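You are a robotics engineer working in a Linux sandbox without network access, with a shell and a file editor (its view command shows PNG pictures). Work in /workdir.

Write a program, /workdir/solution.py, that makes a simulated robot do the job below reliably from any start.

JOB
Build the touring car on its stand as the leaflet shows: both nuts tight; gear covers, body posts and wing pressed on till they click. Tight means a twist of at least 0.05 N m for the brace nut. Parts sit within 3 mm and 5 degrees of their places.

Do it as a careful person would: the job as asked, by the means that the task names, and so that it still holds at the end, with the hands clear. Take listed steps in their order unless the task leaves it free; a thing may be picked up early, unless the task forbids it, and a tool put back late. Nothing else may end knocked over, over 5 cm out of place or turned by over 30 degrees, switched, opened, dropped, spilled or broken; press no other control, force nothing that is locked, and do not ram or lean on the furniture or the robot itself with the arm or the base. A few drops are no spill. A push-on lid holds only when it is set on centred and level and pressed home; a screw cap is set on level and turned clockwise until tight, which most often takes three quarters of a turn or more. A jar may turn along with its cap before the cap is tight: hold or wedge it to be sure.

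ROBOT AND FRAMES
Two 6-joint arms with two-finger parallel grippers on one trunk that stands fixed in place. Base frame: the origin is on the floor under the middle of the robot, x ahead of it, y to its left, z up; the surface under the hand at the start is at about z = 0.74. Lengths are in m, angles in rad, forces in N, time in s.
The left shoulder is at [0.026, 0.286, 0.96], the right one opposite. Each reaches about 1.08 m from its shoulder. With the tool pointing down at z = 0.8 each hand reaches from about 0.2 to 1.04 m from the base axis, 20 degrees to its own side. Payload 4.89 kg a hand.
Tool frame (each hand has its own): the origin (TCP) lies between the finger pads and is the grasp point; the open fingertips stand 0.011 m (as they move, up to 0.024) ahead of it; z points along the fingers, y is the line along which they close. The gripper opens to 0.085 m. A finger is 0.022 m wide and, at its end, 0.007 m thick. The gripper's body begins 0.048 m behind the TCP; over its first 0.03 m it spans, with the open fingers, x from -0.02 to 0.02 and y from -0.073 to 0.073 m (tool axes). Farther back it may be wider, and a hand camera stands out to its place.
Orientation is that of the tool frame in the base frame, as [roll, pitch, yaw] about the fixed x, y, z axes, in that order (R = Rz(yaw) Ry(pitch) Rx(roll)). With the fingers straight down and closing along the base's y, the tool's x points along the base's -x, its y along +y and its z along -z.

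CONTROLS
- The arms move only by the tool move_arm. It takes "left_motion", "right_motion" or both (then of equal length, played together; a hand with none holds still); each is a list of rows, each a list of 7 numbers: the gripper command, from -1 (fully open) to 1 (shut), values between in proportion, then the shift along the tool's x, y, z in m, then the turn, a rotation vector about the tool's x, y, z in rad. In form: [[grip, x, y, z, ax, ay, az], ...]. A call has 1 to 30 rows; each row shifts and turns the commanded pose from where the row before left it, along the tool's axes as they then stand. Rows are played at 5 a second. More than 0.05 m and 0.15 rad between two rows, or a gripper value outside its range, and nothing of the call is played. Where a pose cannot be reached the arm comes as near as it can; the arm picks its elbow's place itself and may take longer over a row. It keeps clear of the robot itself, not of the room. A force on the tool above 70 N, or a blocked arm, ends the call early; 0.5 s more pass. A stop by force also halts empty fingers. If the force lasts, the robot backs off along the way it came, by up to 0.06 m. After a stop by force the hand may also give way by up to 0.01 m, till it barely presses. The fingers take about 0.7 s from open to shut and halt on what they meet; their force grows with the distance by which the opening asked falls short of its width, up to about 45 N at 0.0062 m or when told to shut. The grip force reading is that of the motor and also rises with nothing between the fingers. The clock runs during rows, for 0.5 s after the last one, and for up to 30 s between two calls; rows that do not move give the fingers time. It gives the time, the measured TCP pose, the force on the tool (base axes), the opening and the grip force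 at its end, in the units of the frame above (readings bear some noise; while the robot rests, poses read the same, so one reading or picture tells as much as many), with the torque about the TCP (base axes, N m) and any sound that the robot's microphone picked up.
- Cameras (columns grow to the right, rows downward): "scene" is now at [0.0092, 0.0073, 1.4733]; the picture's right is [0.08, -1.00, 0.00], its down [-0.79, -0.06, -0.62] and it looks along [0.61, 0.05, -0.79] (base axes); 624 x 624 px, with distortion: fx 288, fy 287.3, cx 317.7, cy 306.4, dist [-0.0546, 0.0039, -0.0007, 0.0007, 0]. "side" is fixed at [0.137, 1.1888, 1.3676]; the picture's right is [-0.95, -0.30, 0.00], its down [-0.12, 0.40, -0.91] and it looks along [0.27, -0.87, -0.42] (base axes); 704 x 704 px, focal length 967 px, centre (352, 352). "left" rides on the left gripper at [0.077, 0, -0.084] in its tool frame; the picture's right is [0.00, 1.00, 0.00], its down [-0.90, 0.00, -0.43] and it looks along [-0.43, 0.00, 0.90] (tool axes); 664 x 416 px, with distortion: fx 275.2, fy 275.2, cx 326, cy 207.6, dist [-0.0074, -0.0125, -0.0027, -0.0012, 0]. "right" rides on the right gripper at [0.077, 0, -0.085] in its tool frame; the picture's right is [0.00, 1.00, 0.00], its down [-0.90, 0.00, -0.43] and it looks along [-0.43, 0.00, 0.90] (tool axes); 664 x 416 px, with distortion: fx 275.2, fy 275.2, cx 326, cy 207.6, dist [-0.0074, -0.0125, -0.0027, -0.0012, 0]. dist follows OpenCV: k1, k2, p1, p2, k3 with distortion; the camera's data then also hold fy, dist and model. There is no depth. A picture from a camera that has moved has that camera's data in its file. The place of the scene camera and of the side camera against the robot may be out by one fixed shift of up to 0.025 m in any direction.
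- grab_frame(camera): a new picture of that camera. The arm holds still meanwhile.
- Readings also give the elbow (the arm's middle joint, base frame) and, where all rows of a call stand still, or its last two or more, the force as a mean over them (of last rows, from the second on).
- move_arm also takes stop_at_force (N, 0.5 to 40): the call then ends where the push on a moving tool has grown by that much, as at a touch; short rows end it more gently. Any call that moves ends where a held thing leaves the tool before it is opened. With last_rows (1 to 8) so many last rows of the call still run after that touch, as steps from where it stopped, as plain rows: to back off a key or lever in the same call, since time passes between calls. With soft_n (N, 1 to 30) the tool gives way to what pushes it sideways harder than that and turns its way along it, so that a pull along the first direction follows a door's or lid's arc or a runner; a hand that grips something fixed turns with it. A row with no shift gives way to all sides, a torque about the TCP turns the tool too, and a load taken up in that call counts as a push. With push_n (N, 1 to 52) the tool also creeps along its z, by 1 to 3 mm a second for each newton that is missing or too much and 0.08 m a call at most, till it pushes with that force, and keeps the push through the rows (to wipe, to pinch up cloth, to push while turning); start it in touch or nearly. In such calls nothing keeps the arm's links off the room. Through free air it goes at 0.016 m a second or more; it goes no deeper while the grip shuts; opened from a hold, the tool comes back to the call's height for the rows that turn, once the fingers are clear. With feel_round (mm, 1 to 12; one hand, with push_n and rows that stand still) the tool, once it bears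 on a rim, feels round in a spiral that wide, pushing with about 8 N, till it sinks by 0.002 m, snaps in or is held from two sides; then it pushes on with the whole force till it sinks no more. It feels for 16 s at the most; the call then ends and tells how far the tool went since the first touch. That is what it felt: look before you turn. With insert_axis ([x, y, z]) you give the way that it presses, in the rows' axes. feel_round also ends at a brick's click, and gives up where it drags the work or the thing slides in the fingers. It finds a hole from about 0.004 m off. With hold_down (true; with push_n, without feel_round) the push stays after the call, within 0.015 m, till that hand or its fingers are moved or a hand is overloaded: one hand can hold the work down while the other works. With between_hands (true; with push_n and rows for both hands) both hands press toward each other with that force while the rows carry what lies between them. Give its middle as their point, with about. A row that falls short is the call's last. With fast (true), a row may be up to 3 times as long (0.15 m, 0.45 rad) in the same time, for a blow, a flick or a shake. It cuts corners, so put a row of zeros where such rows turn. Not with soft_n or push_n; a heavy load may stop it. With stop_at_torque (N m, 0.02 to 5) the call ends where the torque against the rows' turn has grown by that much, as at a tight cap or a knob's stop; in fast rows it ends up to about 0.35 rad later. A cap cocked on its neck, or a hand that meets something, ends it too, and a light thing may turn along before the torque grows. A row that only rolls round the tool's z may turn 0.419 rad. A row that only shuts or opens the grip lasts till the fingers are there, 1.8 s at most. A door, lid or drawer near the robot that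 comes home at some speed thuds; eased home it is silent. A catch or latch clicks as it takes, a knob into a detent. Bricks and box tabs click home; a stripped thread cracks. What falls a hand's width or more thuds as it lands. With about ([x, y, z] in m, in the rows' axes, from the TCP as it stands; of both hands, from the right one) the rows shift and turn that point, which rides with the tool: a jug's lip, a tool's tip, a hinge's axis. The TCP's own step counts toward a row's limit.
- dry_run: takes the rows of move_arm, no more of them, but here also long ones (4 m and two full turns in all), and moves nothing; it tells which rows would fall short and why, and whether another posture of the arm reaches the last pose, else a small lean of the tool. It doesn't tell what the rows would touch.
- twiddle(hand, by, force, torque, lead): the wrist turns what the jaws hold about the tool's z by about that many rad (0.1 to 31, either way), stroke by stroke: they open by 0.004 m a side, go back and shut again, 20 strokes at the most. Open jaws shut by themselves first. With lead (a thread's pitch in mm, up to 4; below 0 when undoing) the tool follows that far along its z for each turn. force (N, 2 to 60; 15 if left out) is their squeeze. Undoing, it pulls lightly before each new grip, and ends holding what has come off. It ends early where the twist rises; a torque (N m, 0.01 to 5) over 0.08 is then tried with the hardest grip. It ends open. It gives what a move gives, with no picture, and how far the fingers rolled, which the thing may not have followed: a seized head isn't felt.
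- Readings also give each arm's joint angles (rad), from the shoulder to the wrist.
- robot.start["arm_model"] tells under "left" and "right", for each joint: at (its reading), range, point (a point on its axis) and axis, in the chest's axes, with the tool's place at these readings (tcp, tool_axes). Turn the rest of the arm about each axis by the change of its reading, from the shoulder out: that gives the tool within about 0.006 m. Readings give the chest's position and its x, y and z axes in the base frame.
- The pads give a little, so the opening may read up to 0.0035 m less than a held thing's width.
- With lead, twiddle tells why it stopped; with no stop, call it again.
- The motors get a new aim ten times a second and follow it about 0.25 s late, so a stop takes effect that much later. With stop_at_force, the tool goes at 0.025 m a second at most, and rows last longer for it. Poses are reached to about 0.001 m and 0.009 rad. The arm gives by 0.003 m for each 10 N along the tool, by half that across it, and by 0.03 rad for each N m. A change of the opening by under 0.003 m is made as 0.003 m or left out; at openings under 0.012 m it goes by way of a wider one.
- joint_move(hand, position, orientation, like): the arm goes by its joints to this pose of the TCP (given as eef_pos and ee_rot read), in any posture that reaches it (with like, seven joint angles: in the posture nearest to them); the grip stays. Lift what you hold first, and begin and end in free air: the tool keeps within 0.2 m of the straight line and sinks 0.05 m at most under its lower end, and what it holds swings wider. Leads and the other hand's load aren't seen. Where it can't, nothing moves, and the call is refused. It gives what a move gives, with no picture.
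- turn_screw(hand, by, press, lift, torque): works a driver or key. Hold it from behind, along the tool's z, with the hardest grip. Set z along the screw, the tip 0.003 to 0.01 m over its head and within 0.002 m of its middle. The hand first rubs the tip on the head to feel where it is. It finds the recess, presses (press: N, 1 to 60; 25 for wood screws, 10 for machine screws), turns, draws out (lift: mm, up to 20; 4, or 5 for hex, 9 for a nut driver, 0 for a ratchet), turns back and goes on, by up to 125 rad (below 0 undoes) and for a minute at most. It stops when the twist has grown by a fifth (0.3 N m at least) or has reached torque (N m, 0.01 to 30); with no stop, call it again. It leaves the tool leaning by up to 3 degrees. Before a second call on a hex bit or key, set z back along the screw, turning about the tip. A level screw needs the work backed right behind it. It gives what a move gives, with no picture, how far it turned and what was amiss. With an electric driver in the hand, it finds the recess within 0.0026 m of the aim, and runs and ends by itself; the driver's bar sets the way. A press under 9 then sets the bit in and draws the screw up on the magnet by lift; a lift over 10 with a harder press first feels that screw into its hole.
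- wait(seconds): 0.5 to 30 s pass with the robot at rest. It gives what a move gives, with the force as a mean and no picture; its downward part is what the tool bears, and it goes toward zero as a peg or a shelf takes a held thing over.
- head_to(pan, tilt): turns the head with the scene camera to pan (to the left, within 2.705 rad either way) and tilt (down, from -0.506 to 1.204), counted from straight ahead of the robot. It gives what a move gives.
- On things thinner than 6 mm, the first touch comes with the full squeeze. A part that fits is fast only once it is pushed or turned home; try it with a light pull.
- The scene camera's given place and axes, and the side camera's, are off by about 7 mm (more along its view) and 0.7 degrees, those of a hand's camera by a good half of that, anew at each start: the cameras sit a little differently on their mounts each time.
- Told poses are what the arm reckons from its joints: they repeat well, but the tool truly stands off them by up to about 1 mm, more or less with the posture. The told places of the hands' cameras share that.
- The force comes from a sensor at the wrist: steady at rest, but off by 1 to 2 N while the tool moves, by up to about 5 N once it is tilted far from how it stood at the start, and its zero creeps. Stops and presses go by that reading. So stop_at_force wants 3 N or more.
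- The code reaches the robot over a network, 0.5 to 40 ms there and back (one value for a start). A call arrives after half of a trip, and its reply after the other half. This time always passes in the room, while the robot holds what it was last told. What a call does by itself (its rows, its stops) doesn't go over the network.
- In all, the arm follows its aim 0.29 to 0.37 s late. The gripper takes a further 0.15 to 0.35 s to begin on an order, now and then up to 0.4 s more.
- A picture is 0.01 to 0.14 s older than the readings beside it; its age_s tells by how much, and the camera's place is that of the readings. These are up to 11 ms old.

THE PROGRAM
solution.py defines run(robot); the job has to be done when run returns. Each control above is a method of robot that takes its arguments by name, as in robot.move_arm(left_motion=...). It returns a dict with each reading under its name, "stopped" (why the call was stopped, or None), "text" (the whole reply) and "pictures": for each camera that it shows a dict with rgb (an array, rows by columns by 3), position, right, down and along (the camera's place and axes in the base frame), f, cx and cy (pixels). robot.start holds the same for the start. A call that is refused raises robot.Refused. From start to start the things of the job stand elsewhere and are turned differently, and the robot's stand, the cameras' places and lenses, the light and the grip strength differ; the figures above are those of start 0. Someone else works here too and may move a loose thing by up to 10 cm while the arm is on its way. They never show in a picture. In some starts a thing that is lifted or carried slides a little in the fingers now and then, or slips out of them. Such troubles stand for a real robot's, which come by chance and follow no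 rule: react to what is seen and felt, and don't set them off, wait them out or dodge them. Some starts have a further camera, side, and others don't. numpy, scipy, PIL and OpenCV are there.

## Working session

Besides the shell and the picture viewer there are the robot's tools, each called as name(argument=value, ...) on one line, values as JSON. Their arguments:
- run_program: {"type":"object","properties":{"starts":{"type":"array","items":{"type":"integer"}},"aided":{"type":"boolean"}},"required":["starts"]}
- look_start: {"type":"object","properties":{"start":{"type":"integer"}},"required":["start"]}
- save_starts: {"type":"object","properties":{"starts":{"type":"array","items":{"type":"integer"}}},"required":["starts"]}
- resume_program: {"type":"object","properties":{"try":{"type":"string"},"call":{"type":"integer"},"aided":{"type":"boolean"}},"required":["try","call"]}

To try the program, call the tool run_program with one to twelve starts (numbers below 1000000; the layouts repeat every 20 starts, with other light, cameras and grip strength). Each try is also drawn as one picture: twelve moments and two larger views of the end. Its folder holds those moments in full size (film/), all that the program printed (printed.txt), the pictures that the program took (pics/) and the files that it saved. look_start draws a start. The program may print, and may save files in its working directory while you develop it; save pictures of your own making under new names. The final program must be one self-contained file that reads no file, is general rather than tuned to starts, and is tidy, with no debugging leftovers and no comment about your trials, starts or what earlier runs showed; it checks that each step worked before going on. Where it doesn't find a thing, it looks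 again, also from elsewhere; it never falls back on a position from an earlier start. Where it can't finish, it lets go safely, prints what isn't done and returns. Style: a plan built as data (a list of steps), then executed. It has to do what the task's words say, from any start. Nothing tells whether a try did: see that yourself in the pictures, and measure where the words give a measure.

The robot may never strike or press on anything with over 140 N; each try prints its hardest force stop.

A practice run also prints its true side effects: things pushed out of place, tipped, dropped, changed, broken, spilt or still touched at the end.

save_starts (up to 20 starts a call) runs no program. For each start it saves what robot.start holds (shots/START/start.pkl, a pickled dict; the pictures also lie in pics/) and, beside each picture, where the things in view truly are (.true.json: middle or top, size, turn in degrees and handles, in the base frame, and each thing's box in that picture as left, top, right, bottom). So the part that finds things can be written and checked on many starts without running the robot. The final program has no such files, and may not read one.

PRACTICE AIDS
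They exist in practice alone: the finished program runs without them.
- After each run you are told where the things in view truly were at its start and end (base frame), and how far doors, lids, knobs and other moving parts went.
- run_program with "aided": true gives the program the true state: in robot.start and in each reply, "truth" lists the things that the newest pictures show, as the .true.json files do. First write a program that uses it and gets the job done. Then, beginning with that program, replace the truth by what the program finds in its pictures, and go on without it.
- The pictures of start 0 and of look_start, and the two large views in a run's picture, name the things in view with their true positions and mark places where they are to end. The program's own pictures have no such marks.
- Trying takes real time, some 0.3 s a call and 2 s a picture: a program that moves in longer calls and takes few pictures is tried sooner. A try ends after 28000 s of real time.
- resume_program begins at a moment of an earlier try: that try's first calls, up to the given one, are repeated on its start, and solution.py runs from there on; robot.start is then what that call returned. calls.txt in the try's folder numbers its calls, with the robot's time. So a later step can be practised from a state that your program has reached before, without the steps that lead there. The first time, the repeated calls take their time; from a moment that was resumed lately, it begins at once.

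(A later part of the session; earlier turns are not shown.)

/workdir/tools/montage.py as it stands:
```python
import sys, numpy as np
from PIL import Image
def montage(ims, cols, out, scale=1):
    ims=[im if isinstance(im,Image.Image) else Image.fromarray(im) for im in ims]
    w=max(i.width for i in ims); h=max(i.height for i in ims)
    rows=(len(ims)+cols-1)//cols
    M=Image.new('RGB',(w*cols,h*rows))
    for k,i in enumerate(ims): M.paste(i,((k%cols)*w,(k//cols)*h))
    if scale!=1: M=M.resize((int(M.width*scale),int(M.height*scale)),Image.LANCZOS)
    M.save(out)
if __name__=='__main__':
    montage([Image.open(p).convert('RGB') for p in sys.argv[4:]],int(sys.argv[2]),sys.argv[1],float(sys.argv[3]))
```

```bash
cd /workdir; python3 - <<'E'
import pickle,sys
sys.path.insert(0,'tools')
from montage import montage
from PIL import Image
L=pickle.load(open('runs/004_start16/log.pkl','rb'))
ims=[Image.fromarray(r['pic']['rgb']).rotate(180) for r in L]
montage([ims[i] for i in (0,2,4,9,7,5,10,12,14)],3,'tmp/a.png',1)
for i,r in enumerate(L): print(i,r['tag'],r['read']['left_eef_pos'],r['read']['left_joint angles'])
E
```

```text
0 leaflet [0.9075, 0.0012, 0.95] [0.368, 0.979, 0.0, 0.841, 2.367, 1.77, 0.305]
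1 leaflet [0.9079, -0.0521, 0.9501] [0.426, 1.075, 0.0, 0.651, 2.26, 1.798, 0.37]
2 leaflet [0.9071, -0.1087, 0.9503] [0.483, 1.223, 0.0, 0.351, 2.1, 1.82, 0.414]
3 leaflet [0.9064, -0.1308, 0.9498] [0.508, 1.382, 0.0, 0.026, 1.93, 1.84, 0.429]
4 leaflet [0.9055, -0.1324, 0.9495] [0.51, 1.386, 0.0, 0.021, 1.929, 1.84, 0.431]
5 leaflet [0.9004, -0.1425, 0.9423] [0.522, 1.396, 0.0, 0.021, 1.939, 1.845, 0.442]
6 leaflet [0.8723, -0.1628, 0.8894] [0.559, 1.288, 0.0, 0.374, 2.164, 1.868, 0.485]
7 leaflet [0.8731, -0.1086, 0.89] [0.504, 1.133, 0.0, 0.689, 2.342, 1.84, 0.435]
8 leaflet [0.8722, -0.0537, 0.8902] [0.445, 1.03, 0.0, 0.895, 2.454, 1.805, 0.375]
9 leaflet [0.8725, 0.0022, 0.8894] [0.382, 0.953, 0.0, 1.056, 2.553, 1.775, 0.328]
10 leaflet [0.8494, 0.0025, 0.838] [0.368, 0.995, 0.0, 0.99, 2.307, 1.691, 0.346]
11 leaflet [0.8498, -0.0527, 0.8376] [0.429, 1.084, 0.0, 0.806, 2.192, 1.71, 0.414]
12 leaflet [0.8496, -0.1077, 0.8369] [0.487, 1.19, 0.0, 0.593, 2.087, 1.728, 0.461]
13 leaflet [0.8494, -0.1627, 0.8382] [0.543, 1.391, 0.0, 0.18, 1.874, 1.745, 0.511]
14 leaflet [0.8476, -0.1711, 0.8378] [0.55, 1.466, 0.0, 0.024, 1.796, 1.747, 0.52]
15 chassis -0.15 az0 el0 [0.6953, -0.2255, 0.9056] [0.644, 1.309, 0.0, 0.065, 1.377, 1.567, 0.641]
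16 chassis -0.1 az0 el0 [0.6954, -0.2244, 0.9035] [0.639, 1.307, 0.0, 0.07, 1.374, 1.555, 0.637]
17 chassis -0.04 az0 el0 [0.696, -0.2131, 0.8956] [0.621, 1.328, 0.0, 0.038, 1.323, 1.525, 0.621]
18 chassis 0.02 az0 el0 [0.7091, -0.1178, 0.8605] [0.485, 1.358, 0.0, 0.038, 1.091, 1.408, 0.464]
19 chassis 0.09 az0 el0 [0.7152, -0.0178, 0.8483] [0.37, 1.133, 0.0, 0.52, 1.232, 1.414, 0.328]
20 chassis 0.15 az0 el0 [0.7158, 0.0419, 0.8495] [0.304, 1.016, 0.0, 0.745, 1.339, 1.445, 0.279]
21 chassis 0.15 az0 el35 [0.6743, 0.0415, 0.8497] [0.386, 0.646, 0.0, 1.538, 2.335, 1.63, 0.382]
22 chassis 0.09 az0 el35 [0.6741, -0.0174, 0.8491] [0.464, 0.714, 0.0, 1.419, 2.283, 1.646, 0.461]
23 chassis 0.02 az0 el35 [0.6735, -0.0884, 0.849] [0.55, 0.808, 0.0, 1.241, 2.19, 1.658, 0.538]
24 chassis -0.04 az0 el35 [0.6749, -0.1481, 0.8488] [0.614, 0.908, 0.0, 1.049, 2.091, 1.667, 0.609]
25 chassis -0.1 az0 el35 [0.6736, -0.2075, 0.8492] [0.672, 1.026, 0.0, 0.817, 1.972, 1.676, 0.668]
26 chassis -0.15 az0 el35 [0.6745, -0.2577, 0.8493] [0.716, 1.166, 0.0, 0.536, 1.827, 1.681, 0.712]
27 chassis -0.15 az0 el68 [0.6127, -0.2583, 0.8444] [0.876, 1.0, 0.0, 1.162, 2.697, 2.114, 0.724]
28 chassis -0.1 az0 el68 [0.6117, -0.2081, 0.8441] [0.834, 0.916, 0.0, 1.344, 2.82, 2.091, 0.681]
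29 chassis -0.04 az0 el68 [0.6118, -0.1479, 0.8451] [0.777, 0.833, 0.0, 1.52, 2.923, 2.066, 0.632]
30 chassis 0.02 az0 el68 [0.6114, -0.0883, 0.8446] [0.709, 0.763, 0.0, 1.691, 3.067, 2.028, 0.557]
31 chassis 0.09 az0 el68 [0.6117, -0.0182, 0.8438] [0.614, 0.689, 0.0, 1.857, 3.183, 1.969, 0.487]
32 chassis 0.15 az0 el68 [0.6126, 0.0425, 0.8445] [0.52, 0.641, 0.0, 1.988, 3.307, 1.915, 0.393]
33 chassis 0.15 az45 el55 [0.6551, 0.0157, 0.8464] [0.574, 0.723, 0.0, 1.489, 2.327, 2.079, 1.333]
34 chassis 0.09 az45 el55 [0.6554, -0.0452, 0.8471] [0.641, 0.801, 0.0, 1.319, 2.197, 2.077, 1.403]
35 chassis 0.02 az45 el55 [0.6555, -0.1137, 0.8469] [0.712, 0.911, 0.0, 1.101, 2.056, 2.084, 1.487]
36 chassis -0.04 az45 el55 [0.6557, -0.1744, 0.847] [0.766, 1.038, 0.0, 0.841, 1.888, 2.086, 1.552]
37 chassis -0.1 az45 el55 [0.6556, -0.235, 0.8469] [0.815, 1.223, 0.0, 0.463, 1.669, 2.086, 1.607]
38 chassis -0.15 az45 el55 [0.6552, -0.2633, 0.8479] [0.838, 1.436, 0.0, 0.021, 1.436, 2.084, 1.627]
39 chassis -0.15 az90 el55 [0.655, -0.2629, 0.847] [0.838, 1.438, 0.0, 0.021, 1.435, 2.084, 1.635]
40 chassis -0.1 az90 el55 [0.6555, -0.2617, 0.8473] [0.836, 1.436, 0.0, 0.021, 1.429, 2.082, 1.649]
41 chassis -0.04 az90 el55 [0.6555, -0.2527, 0.8472] [0.829, 1.412, 0.0, 0.066, 1.424, 2.086, 1.716]
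42 chassis 0.02 az90 el55 [0.6823, -0.1265, 0.8466] [0.67, 1.386, 0.0, 0.051, 1.101, 1.96, 2.307]
43 chassis 0.09 az90 el55 [0.6823, -0.0547, 0.8471] [0.606, 1.063, 0.0, 0.709, 1.456, 1.988, 2.244]
44 chassis 0.15 az90 el55 [0.6816, 0.0044, 0.8474] [0.546, 0.937, 0.0, 0.96, 1.607, 2.005, 2.182]
45 chassis 0.15 az90 el15 [0.6827, 0.0588, 0.8477] [0.279, 0.656, 0.0, 1.499, 2.208, 1.398, 1.852]
46 chassis 0.09 az90 el15 [0.6816, -0.0018, 0.8473] [0.361, 0.717, 0.0, 1.395, 2.176, 1.401, 1.936]
47 chassis 0.02 az90 el15 [0.6815, -0.0718, 0.8477] [0.449, 0.801, 0.0, 1.239, 2.121, 1.408, 2.025]
48 chassis -0.04 az90 el15 [0.6825, -0.1317, 0.8481] [0.517, 0.892, 0.0, 1.07, 2.053, 1.412, 2.093]
49 chassis -0.1 az90 el15 [0.6819, -0.1913, 0.8472] [0.579, 0.998, 0.0, 0.869, 1.965, 1.415, 2.155]
50 chassis -0.15 az90 el15 [0.6826, -0.2416, 0.8479] [0.628, 1.114, 0.0, 0.642, 1.869, 1.426, 2.215]
51 chassis -0.15 az135 el40 [0.6846, -0.2498, 0.8473] [0.663, 1.382, 0.0, 0.059, 1.435, 1.531, 2.55]
52 chassis -0.1 az135 el40 [0.684, -0.2478, 0.8479] [0.661, 1.389, 0.0, 0.042, 1.417, 1.532, 2.573]
53 chassis -0.04 az135 el40 [0.6884, -0.1787, 0.8474] [0.616, 1.372, 0.0, 0.049, 1.239, 1.606, 2.866]
54 chassis 0.02 az135 el40 [0.6917, -0.0976, 0.8482] [0.539, 1.107, 0.0, 0.574, 1.436, 1.63, 2.901]
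55 chassis 0.09 az135 el40 [0.6923, -0.0272, 0.8479] [0.466, 0.955, 0.0, 0.873, 1.587, 1.649, 2.829]
56 chassis 0.15 az135 el40 [0.6914, 0.0323, 0.8486] [0.4, 0.859, 0.0, 1.052, 1.677, 1.663, 2.772]
57 chassis 0.0 az90 el30 [0.681, -0.1102, 0.849] [0.562, 0.944, 0.0, 0.922, 1.819, 1.639, 2.135]
58 chassis 0.0 az0 el20 [0.6927, -0.1077, 0.849] [0.518, 0.979, 0.0, 0.846, 1.74, 1.525, 0.515]
59 chassis 0.15 az-45 el55 [0.6558, 0.0689, 0.8472] [0.246, 0.562, 0.0, 1.908, 2.927, 1.312, -0.48]
60 chassis 0.09 az-45 el55 [0.655, 0.0077, 0.8464] [0.347, 0.616, 0.0, 1.808, 2.896, 1.36, -0.386]
61 chassis 0.02 az-45 el55 [0.656, -0.0615, 0.8468] [0.452, 0.686, 0.0, 1.672, 2.847, 1.408, -0.293]
62 chassis -0.04 az-45 el55 [0.6548, -0.1214, 0.8467] [0.534, 0.756, 0.0, 1.541, 2.798, 1.449, -0.22]
63 chassis -0.1 az-45 el55 [0.6557, -0.1816, 0.8475] [0.606, 0.834, 0.0, 1.384, 2.726, 1.484, -0.157]
64 chassis -0.15 az-45 el55 [0.6554, -0.2313, 0.8465] [0.661, 0.909, 0.0, 1.237, 2.66, 1.51, -0.108]
65 chassis -0.15 az-90 el55 [0.6827, -0.2207, 0.8476] [0.532, 0.972, 0.0, 1.044, 2.295, 1.136, -0.977]
66 chassis -0.1 az-90 el55 [0.6816, -0.1703, 0.8467] [0.476, 0.892, 0.0, 1.199, 2.349, 1.121, -1.035]
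67 chassis -0.04 az-90 el55 [0.6819, -0.111, 0.8464] [0.401, 0.815, 0.0, 1.34, 2.374, 1.093, -1.112]
68 chassis 0.02 az-90 el55 [0.6817, -0.051, 0.8481] [0.326, 0.744, 0.0, 1.459, 2.379, 1.086, -1.199]
69 chassis 0.09 az-90 el55 [0.6825, 0.0196, 0.847] [0.227, 0.675, 0.0, 1.578, 2.382, 1.07, -1.316]
70 chassis 0.15 az-90 el55 [0.6818, 0.079, 0.8469] [0.138, 0.627, 0.0, 1.649, 2.347, 1.063, -1.417]
71 chassis 0.15 az-90 el15 [0.683, 0.0262, 0.8471] [0.435, 0.775, 0.0, 1.248, 1.943, 1.733, -1.122]
72 chassis 0.09 az-90 el15 [0.6813, -0.0346, 0.8474] [0.508, 0.857, 0.0, 1.089, 1.855, 1.731, -1.058]
73 chassis 0.02 az-90 el15 [0.6822, -0.1042, 0.848] [0.581, 0.983, 0.0, 0.845, 1.726, 1.724, -0.984]
74 chassis -0.04 az-90 el15 [0.6817, -0.1651, 0.8474] [0.639, 1.136, 0.0, 0.543, 1.569, 1.719, -0.925]
75 chassis -0.1 az-90 el15 [0.6814, -0.2099, 0.8478] [0.681, 1.365, 0.0, 0.079, 1.339, 1.716, -0.885]
76 chassis -0.15 az-90 el15 [0.6809, -0.2117, 0.8476] [0.682, 1.391, 0.0, 0.026, 1.312, 1.716, -0.883]
77 chassis -0.15 az-135 el40 [0.6901, -0.2471, 0.8478] [0.6, 1.389, 0.0, 0.058, 1.403, 1.318, -1.758]
78 chassis -0.1 az-135 el40 [0.6931, -0.1994, 0.849] [0.555, 1.161, 0.0, 0.513, 1.609, 1.325, -1.813]
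79 chassis -0.04 az-135 el40 [0.6917, -0.1379, 0.8477] [0.494, 1.007, 0.0, 0.813, 1.744, 1.33, -1.874]
80 chassis 0.02 az-135 el40 [0.6911, -0.0788, 0.8488] [0.429, 0.902, 0.0, 1.011, 1.824, 1.333, -1.932]
81 chassis 0.09 az-135 el40 [0.6923, -0.0079, 0.8486] [0.346, 0.81, 0.0, 1.18, 1.881, 1.34, -2.026]
82 chassis 0.15 az-135 el40 [0.6918, 0.0515, 0.848] [0.269, 0.745, 0.0, 1.297, 1.916, 1.351, -2.103]
83 chassis 0.15 az-178 el40 [0.6956, 0.0426, 0.8478] [0.323, 0.841, 0.0, 1.086, 1.682, 1.482, -2.796]
84 chassis 0.09 az-178 el40 [0.6961, -0.0166, 0.8481] [0.394, 0.916, 0.0, 0.949, 1.635, 1.466, -2.724]
85 chassis 0.02 az-178 el40 [0.6956, -0.0872, 0.8484] [0.471, 1.04, 0.0, 0.71, 1.529, 1.45, -2.649]
86 chassis -0.04 az-178 el40 [0.696, -0.1485, 0.8486] [0.532, 1.21, 0.0, 0.377, 1.372, 1.436, -2.588]
87 chassis -0.1 az-178 el40 [0.6949, -0.1734, 0.8477] [0.557, 1.384, 0.0, 0.024, 1.201, 1.429, -2.557]
88 chassis -0.15 az-178 el40 [0.6942, -0.1756, 0.8474] [0.559, 1.386, 0.0, 0.021, 1.201, 1.428, -2.553]
```

View /workdir/tmp/a.png

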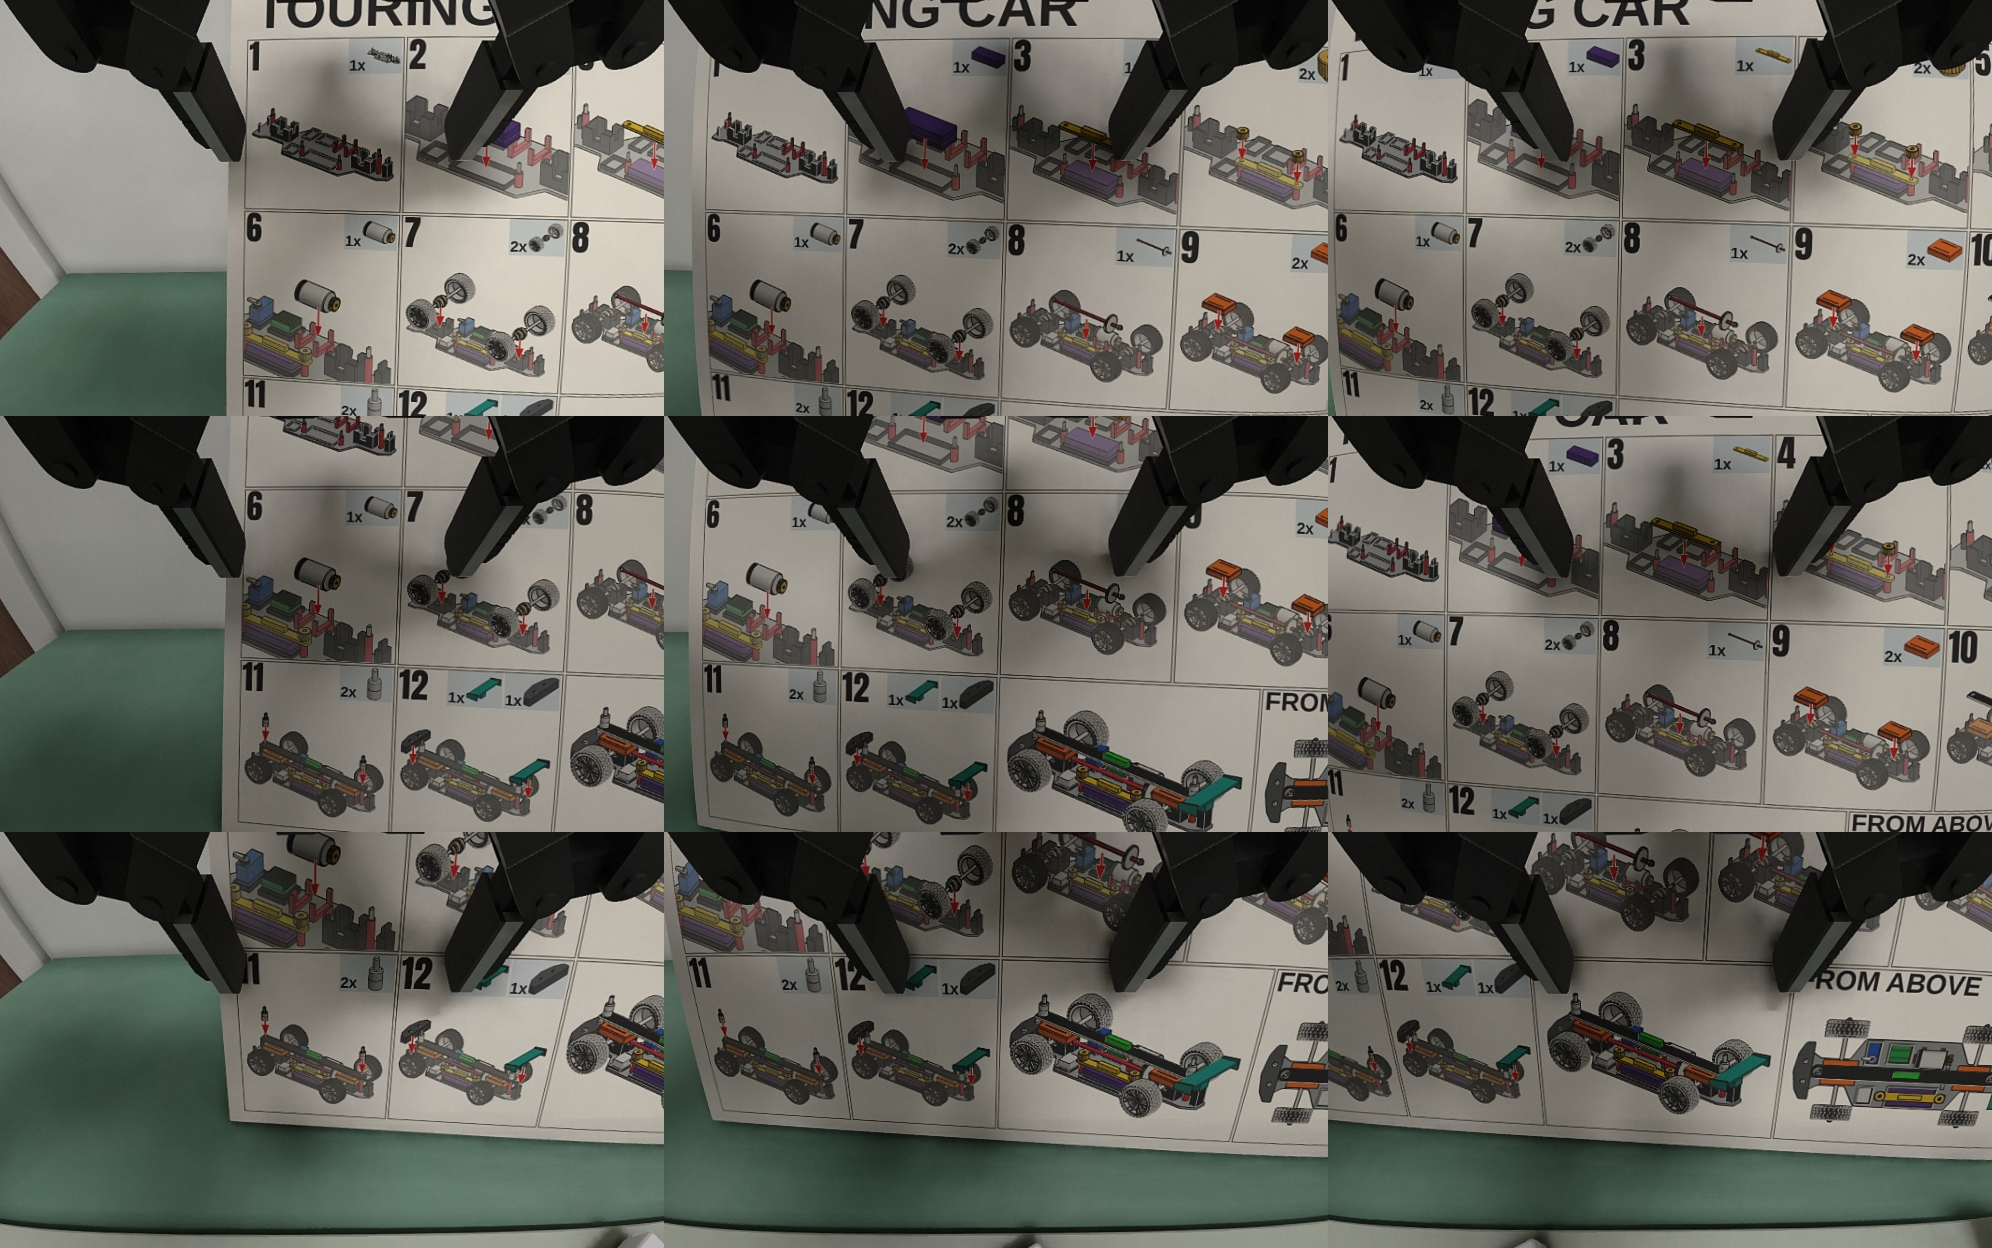

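```bash
cd /workdir; python3 - <<'E'
import pickle,sys,numpy as np
sys.path.insert(0,'tools')
from montage import montage
from PIL import Image
L=pickle.load(open('runs/004_start16/log.pkl','rb'))
def g(i,box,s=4):
    a=L[i]['pic']['rgb'][::-1,::-1].astype(float)/255
    im=Image.fromarray((np.clip(a*1.5,0,1)**0.85*255).astype(np.uint8)).crop(box)
    return im.resize((int(im.width*s),int(im.height*s)),Image.LANCZOS)
montage([g(9,(240,100,440,260),4.5),g(7,(340,100,540,260),4.5),g(14,(210,140,440,300),4),g(14,(450,150,664,310),4.3)],2,'tmp/a.png',1)
E
```

```text
(no output)
```

View /workdir/tmp/a.png

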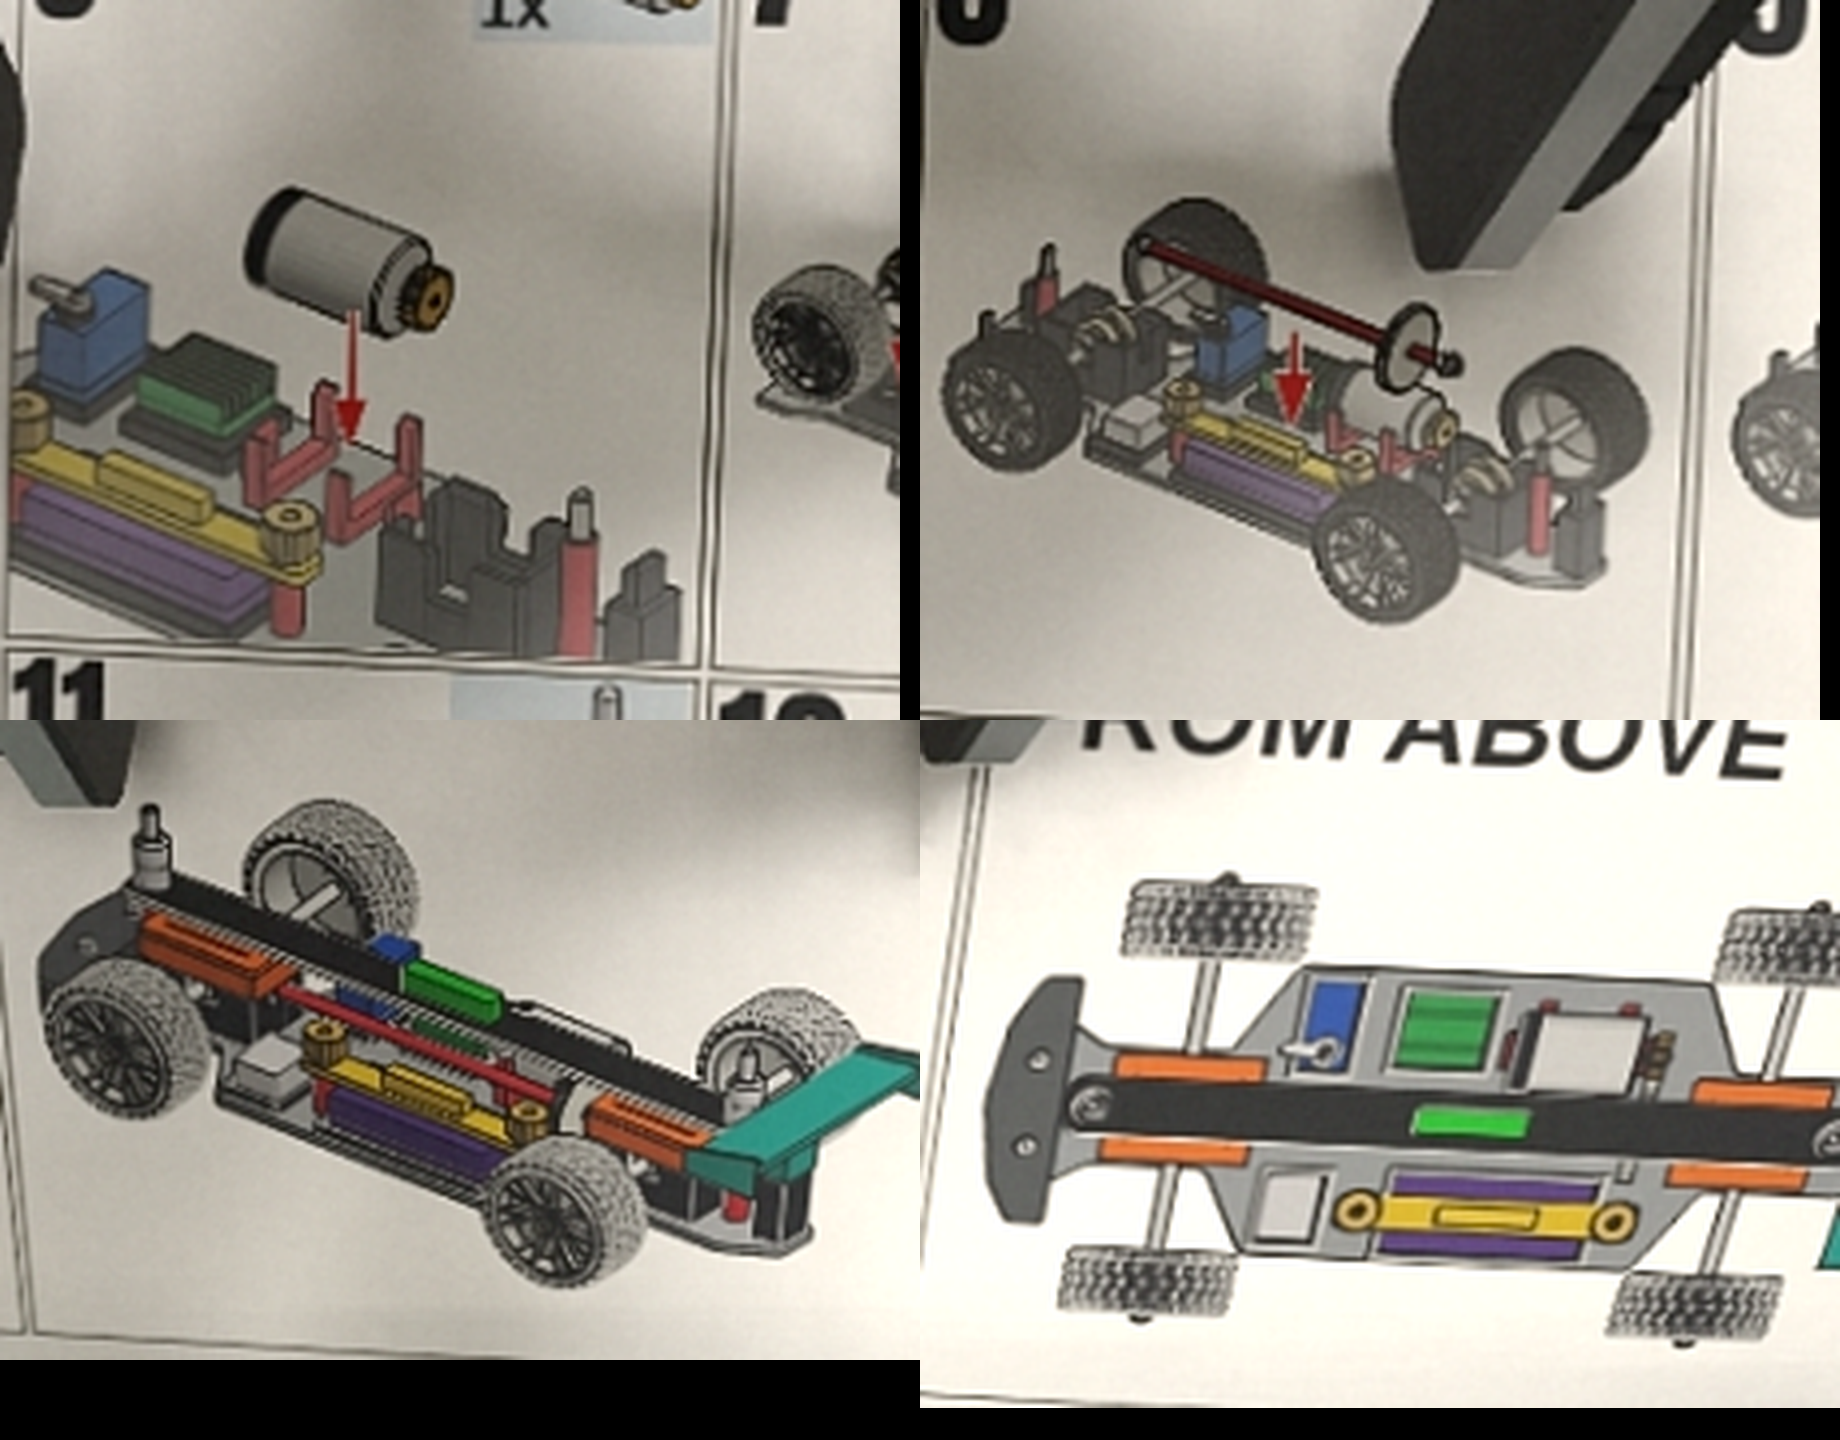

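```bash
cd /workdir; cat > tools/show.py <<'E'
import pickle,sys,numpy as np
sys.path.insert(0,'/workdir/tools')
from montage import montage
from PIL import Image, ImageDraw
def bright(a,g=0.7,k=1.15):
    return (np.clip(a.astype(float)/255*k,0,1)**g*255).astype(np.uint8)
def show(path,idx,cols,scale,out='/workdir/tmp/a.png',box=None,rot=True):
    L=pickle.load(open(path,'rb'))
    ims=[]
    for i in idx:
        a=bright(L[i]['pic']['rgb'])
        im=Image.fromarray(a)
        if box: im=im.crop(box)
        if rot: im=im.rotate(180)
        im=im.resize((int(im.width*scale),int(im.height*scale)),Image.LANCZOS)
        ImageDraw.Draw(im).text((4,4),f"{i} {L[i]['tag']}",fill=(255,255,0))
        ims.append(im)
    montage(ims,cols,out)
if __name__=='__main__':
    show(sys.argv[1],eval(sys.argv[2]),int(sys.argv[3]),float(sys.argv[4]),box=eval(sys.argv[5]) if len(sys.argv)>5 else None,out=sys.argv[6] if len(sys.argv)>6 else '/workdir/tmp/a.png')
E
python3 tools/show.py runs/004_start16/log.pkl "[21,23,26,32,30,27]" 2 2 "(100,0,564,290)"
```

```text
(no output)
```

View /workdir/tmp/a.png

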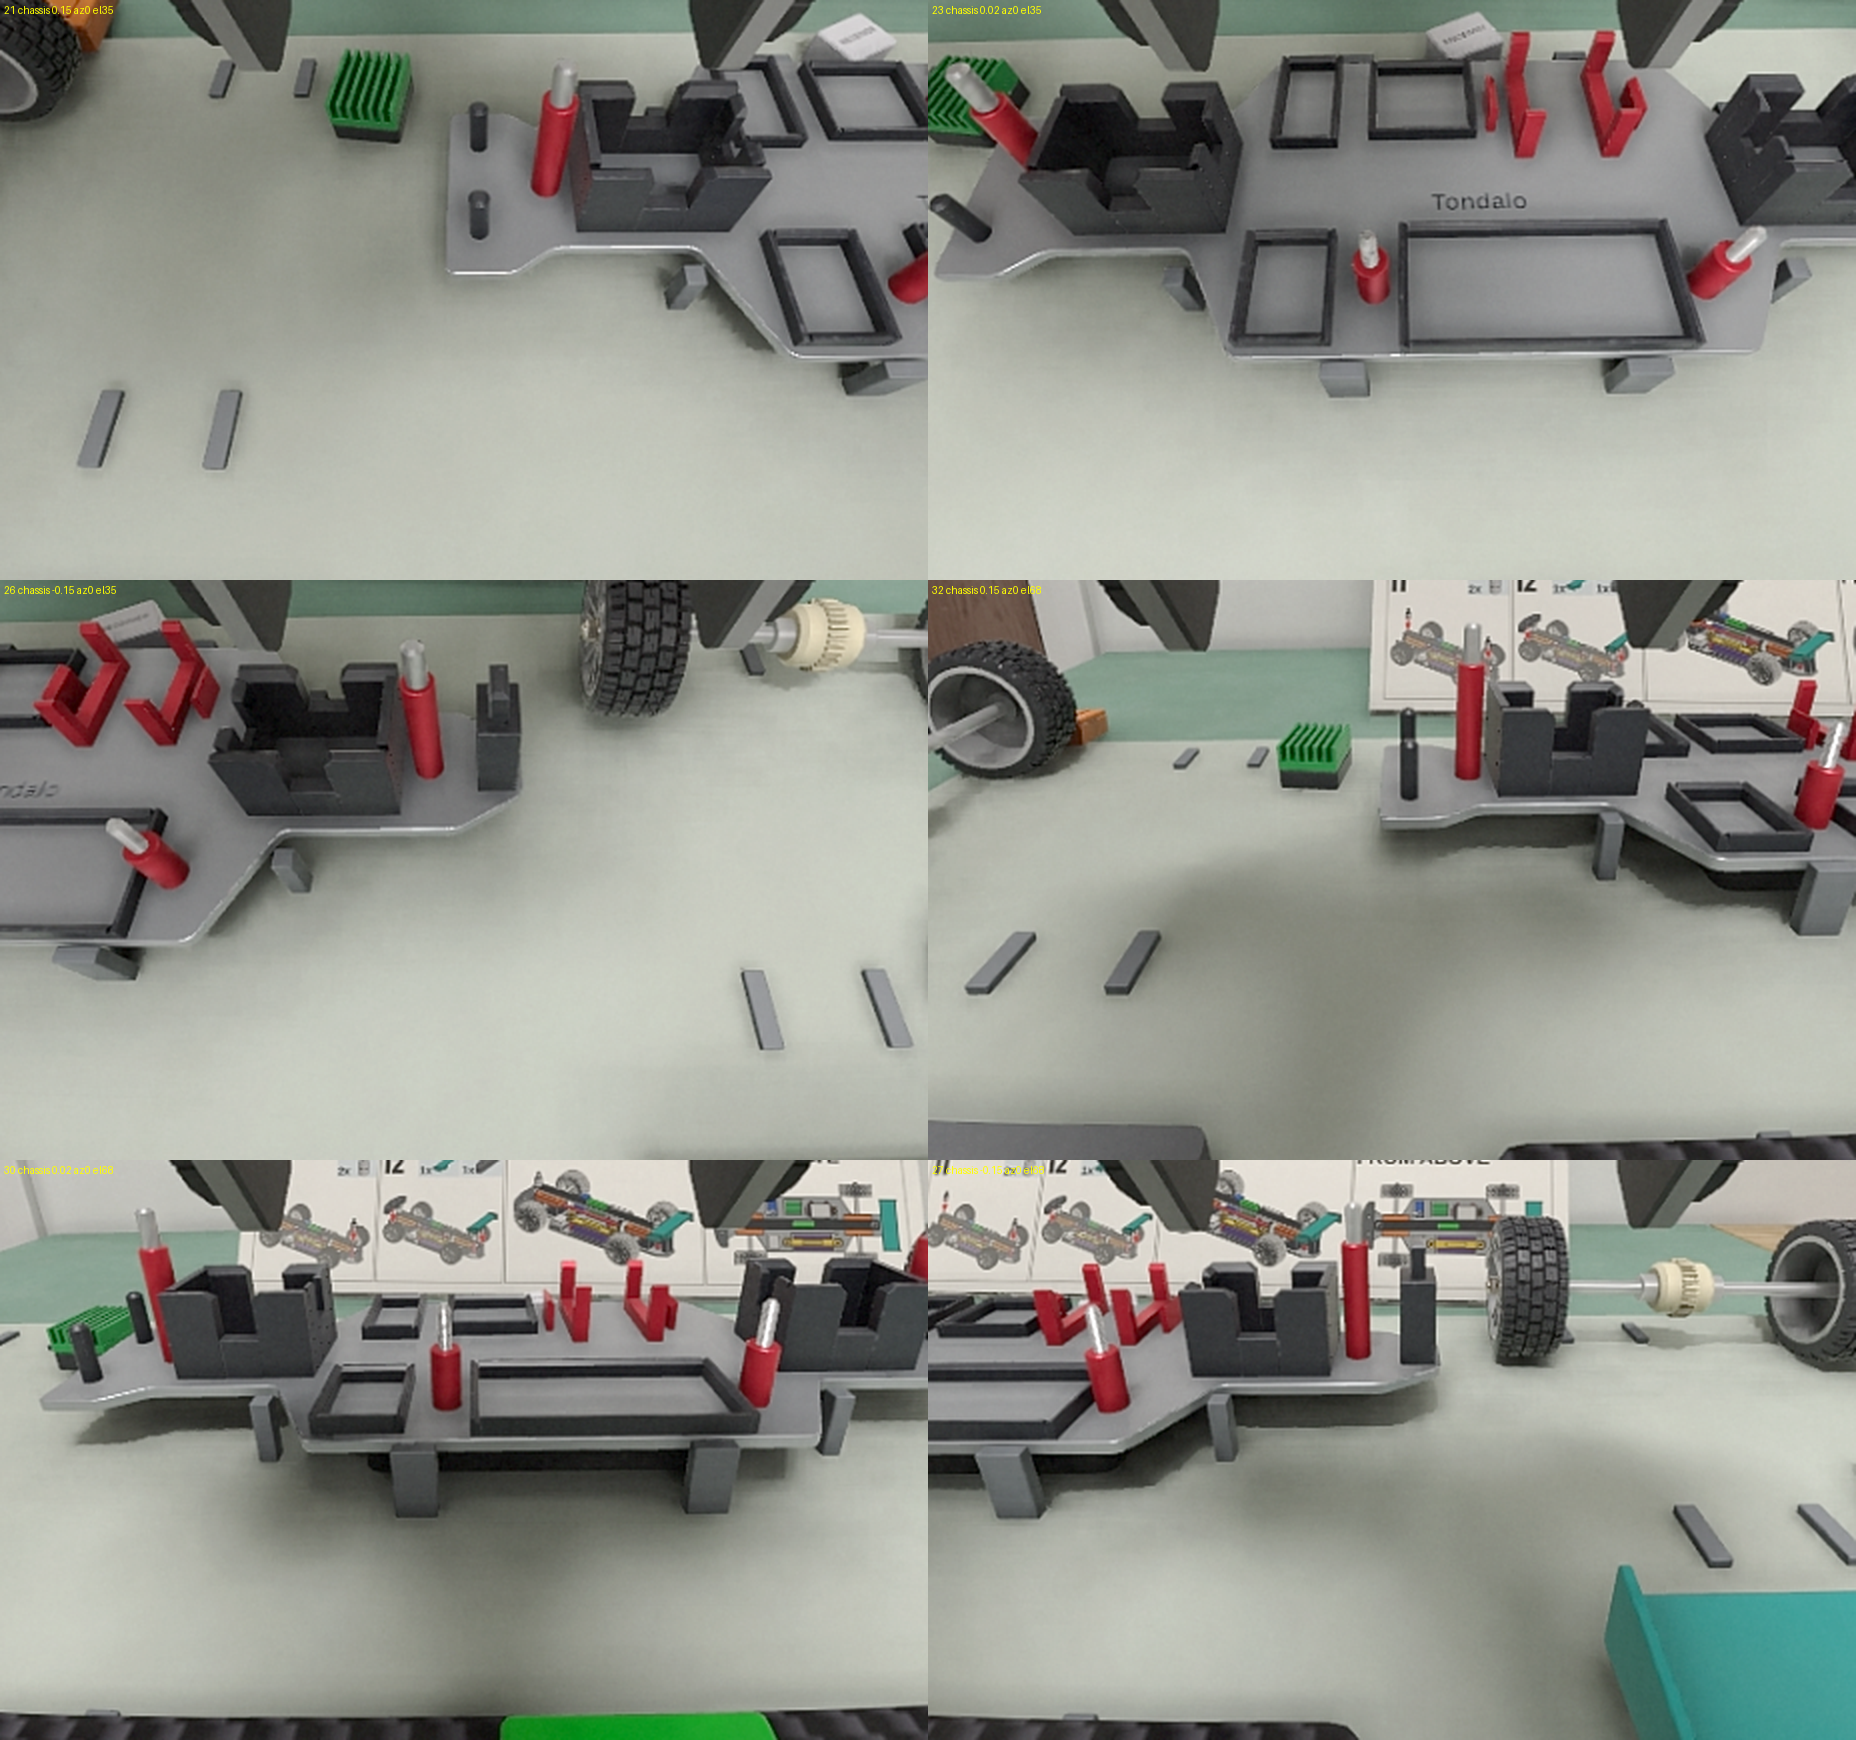

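```bash
cd /workdir; python3 tools/show.py runs/004_start16/log.pkl "[43,42,69,66,84,87]" 2 2 "(100,0,564,290)"
```

```text
(no output)
```

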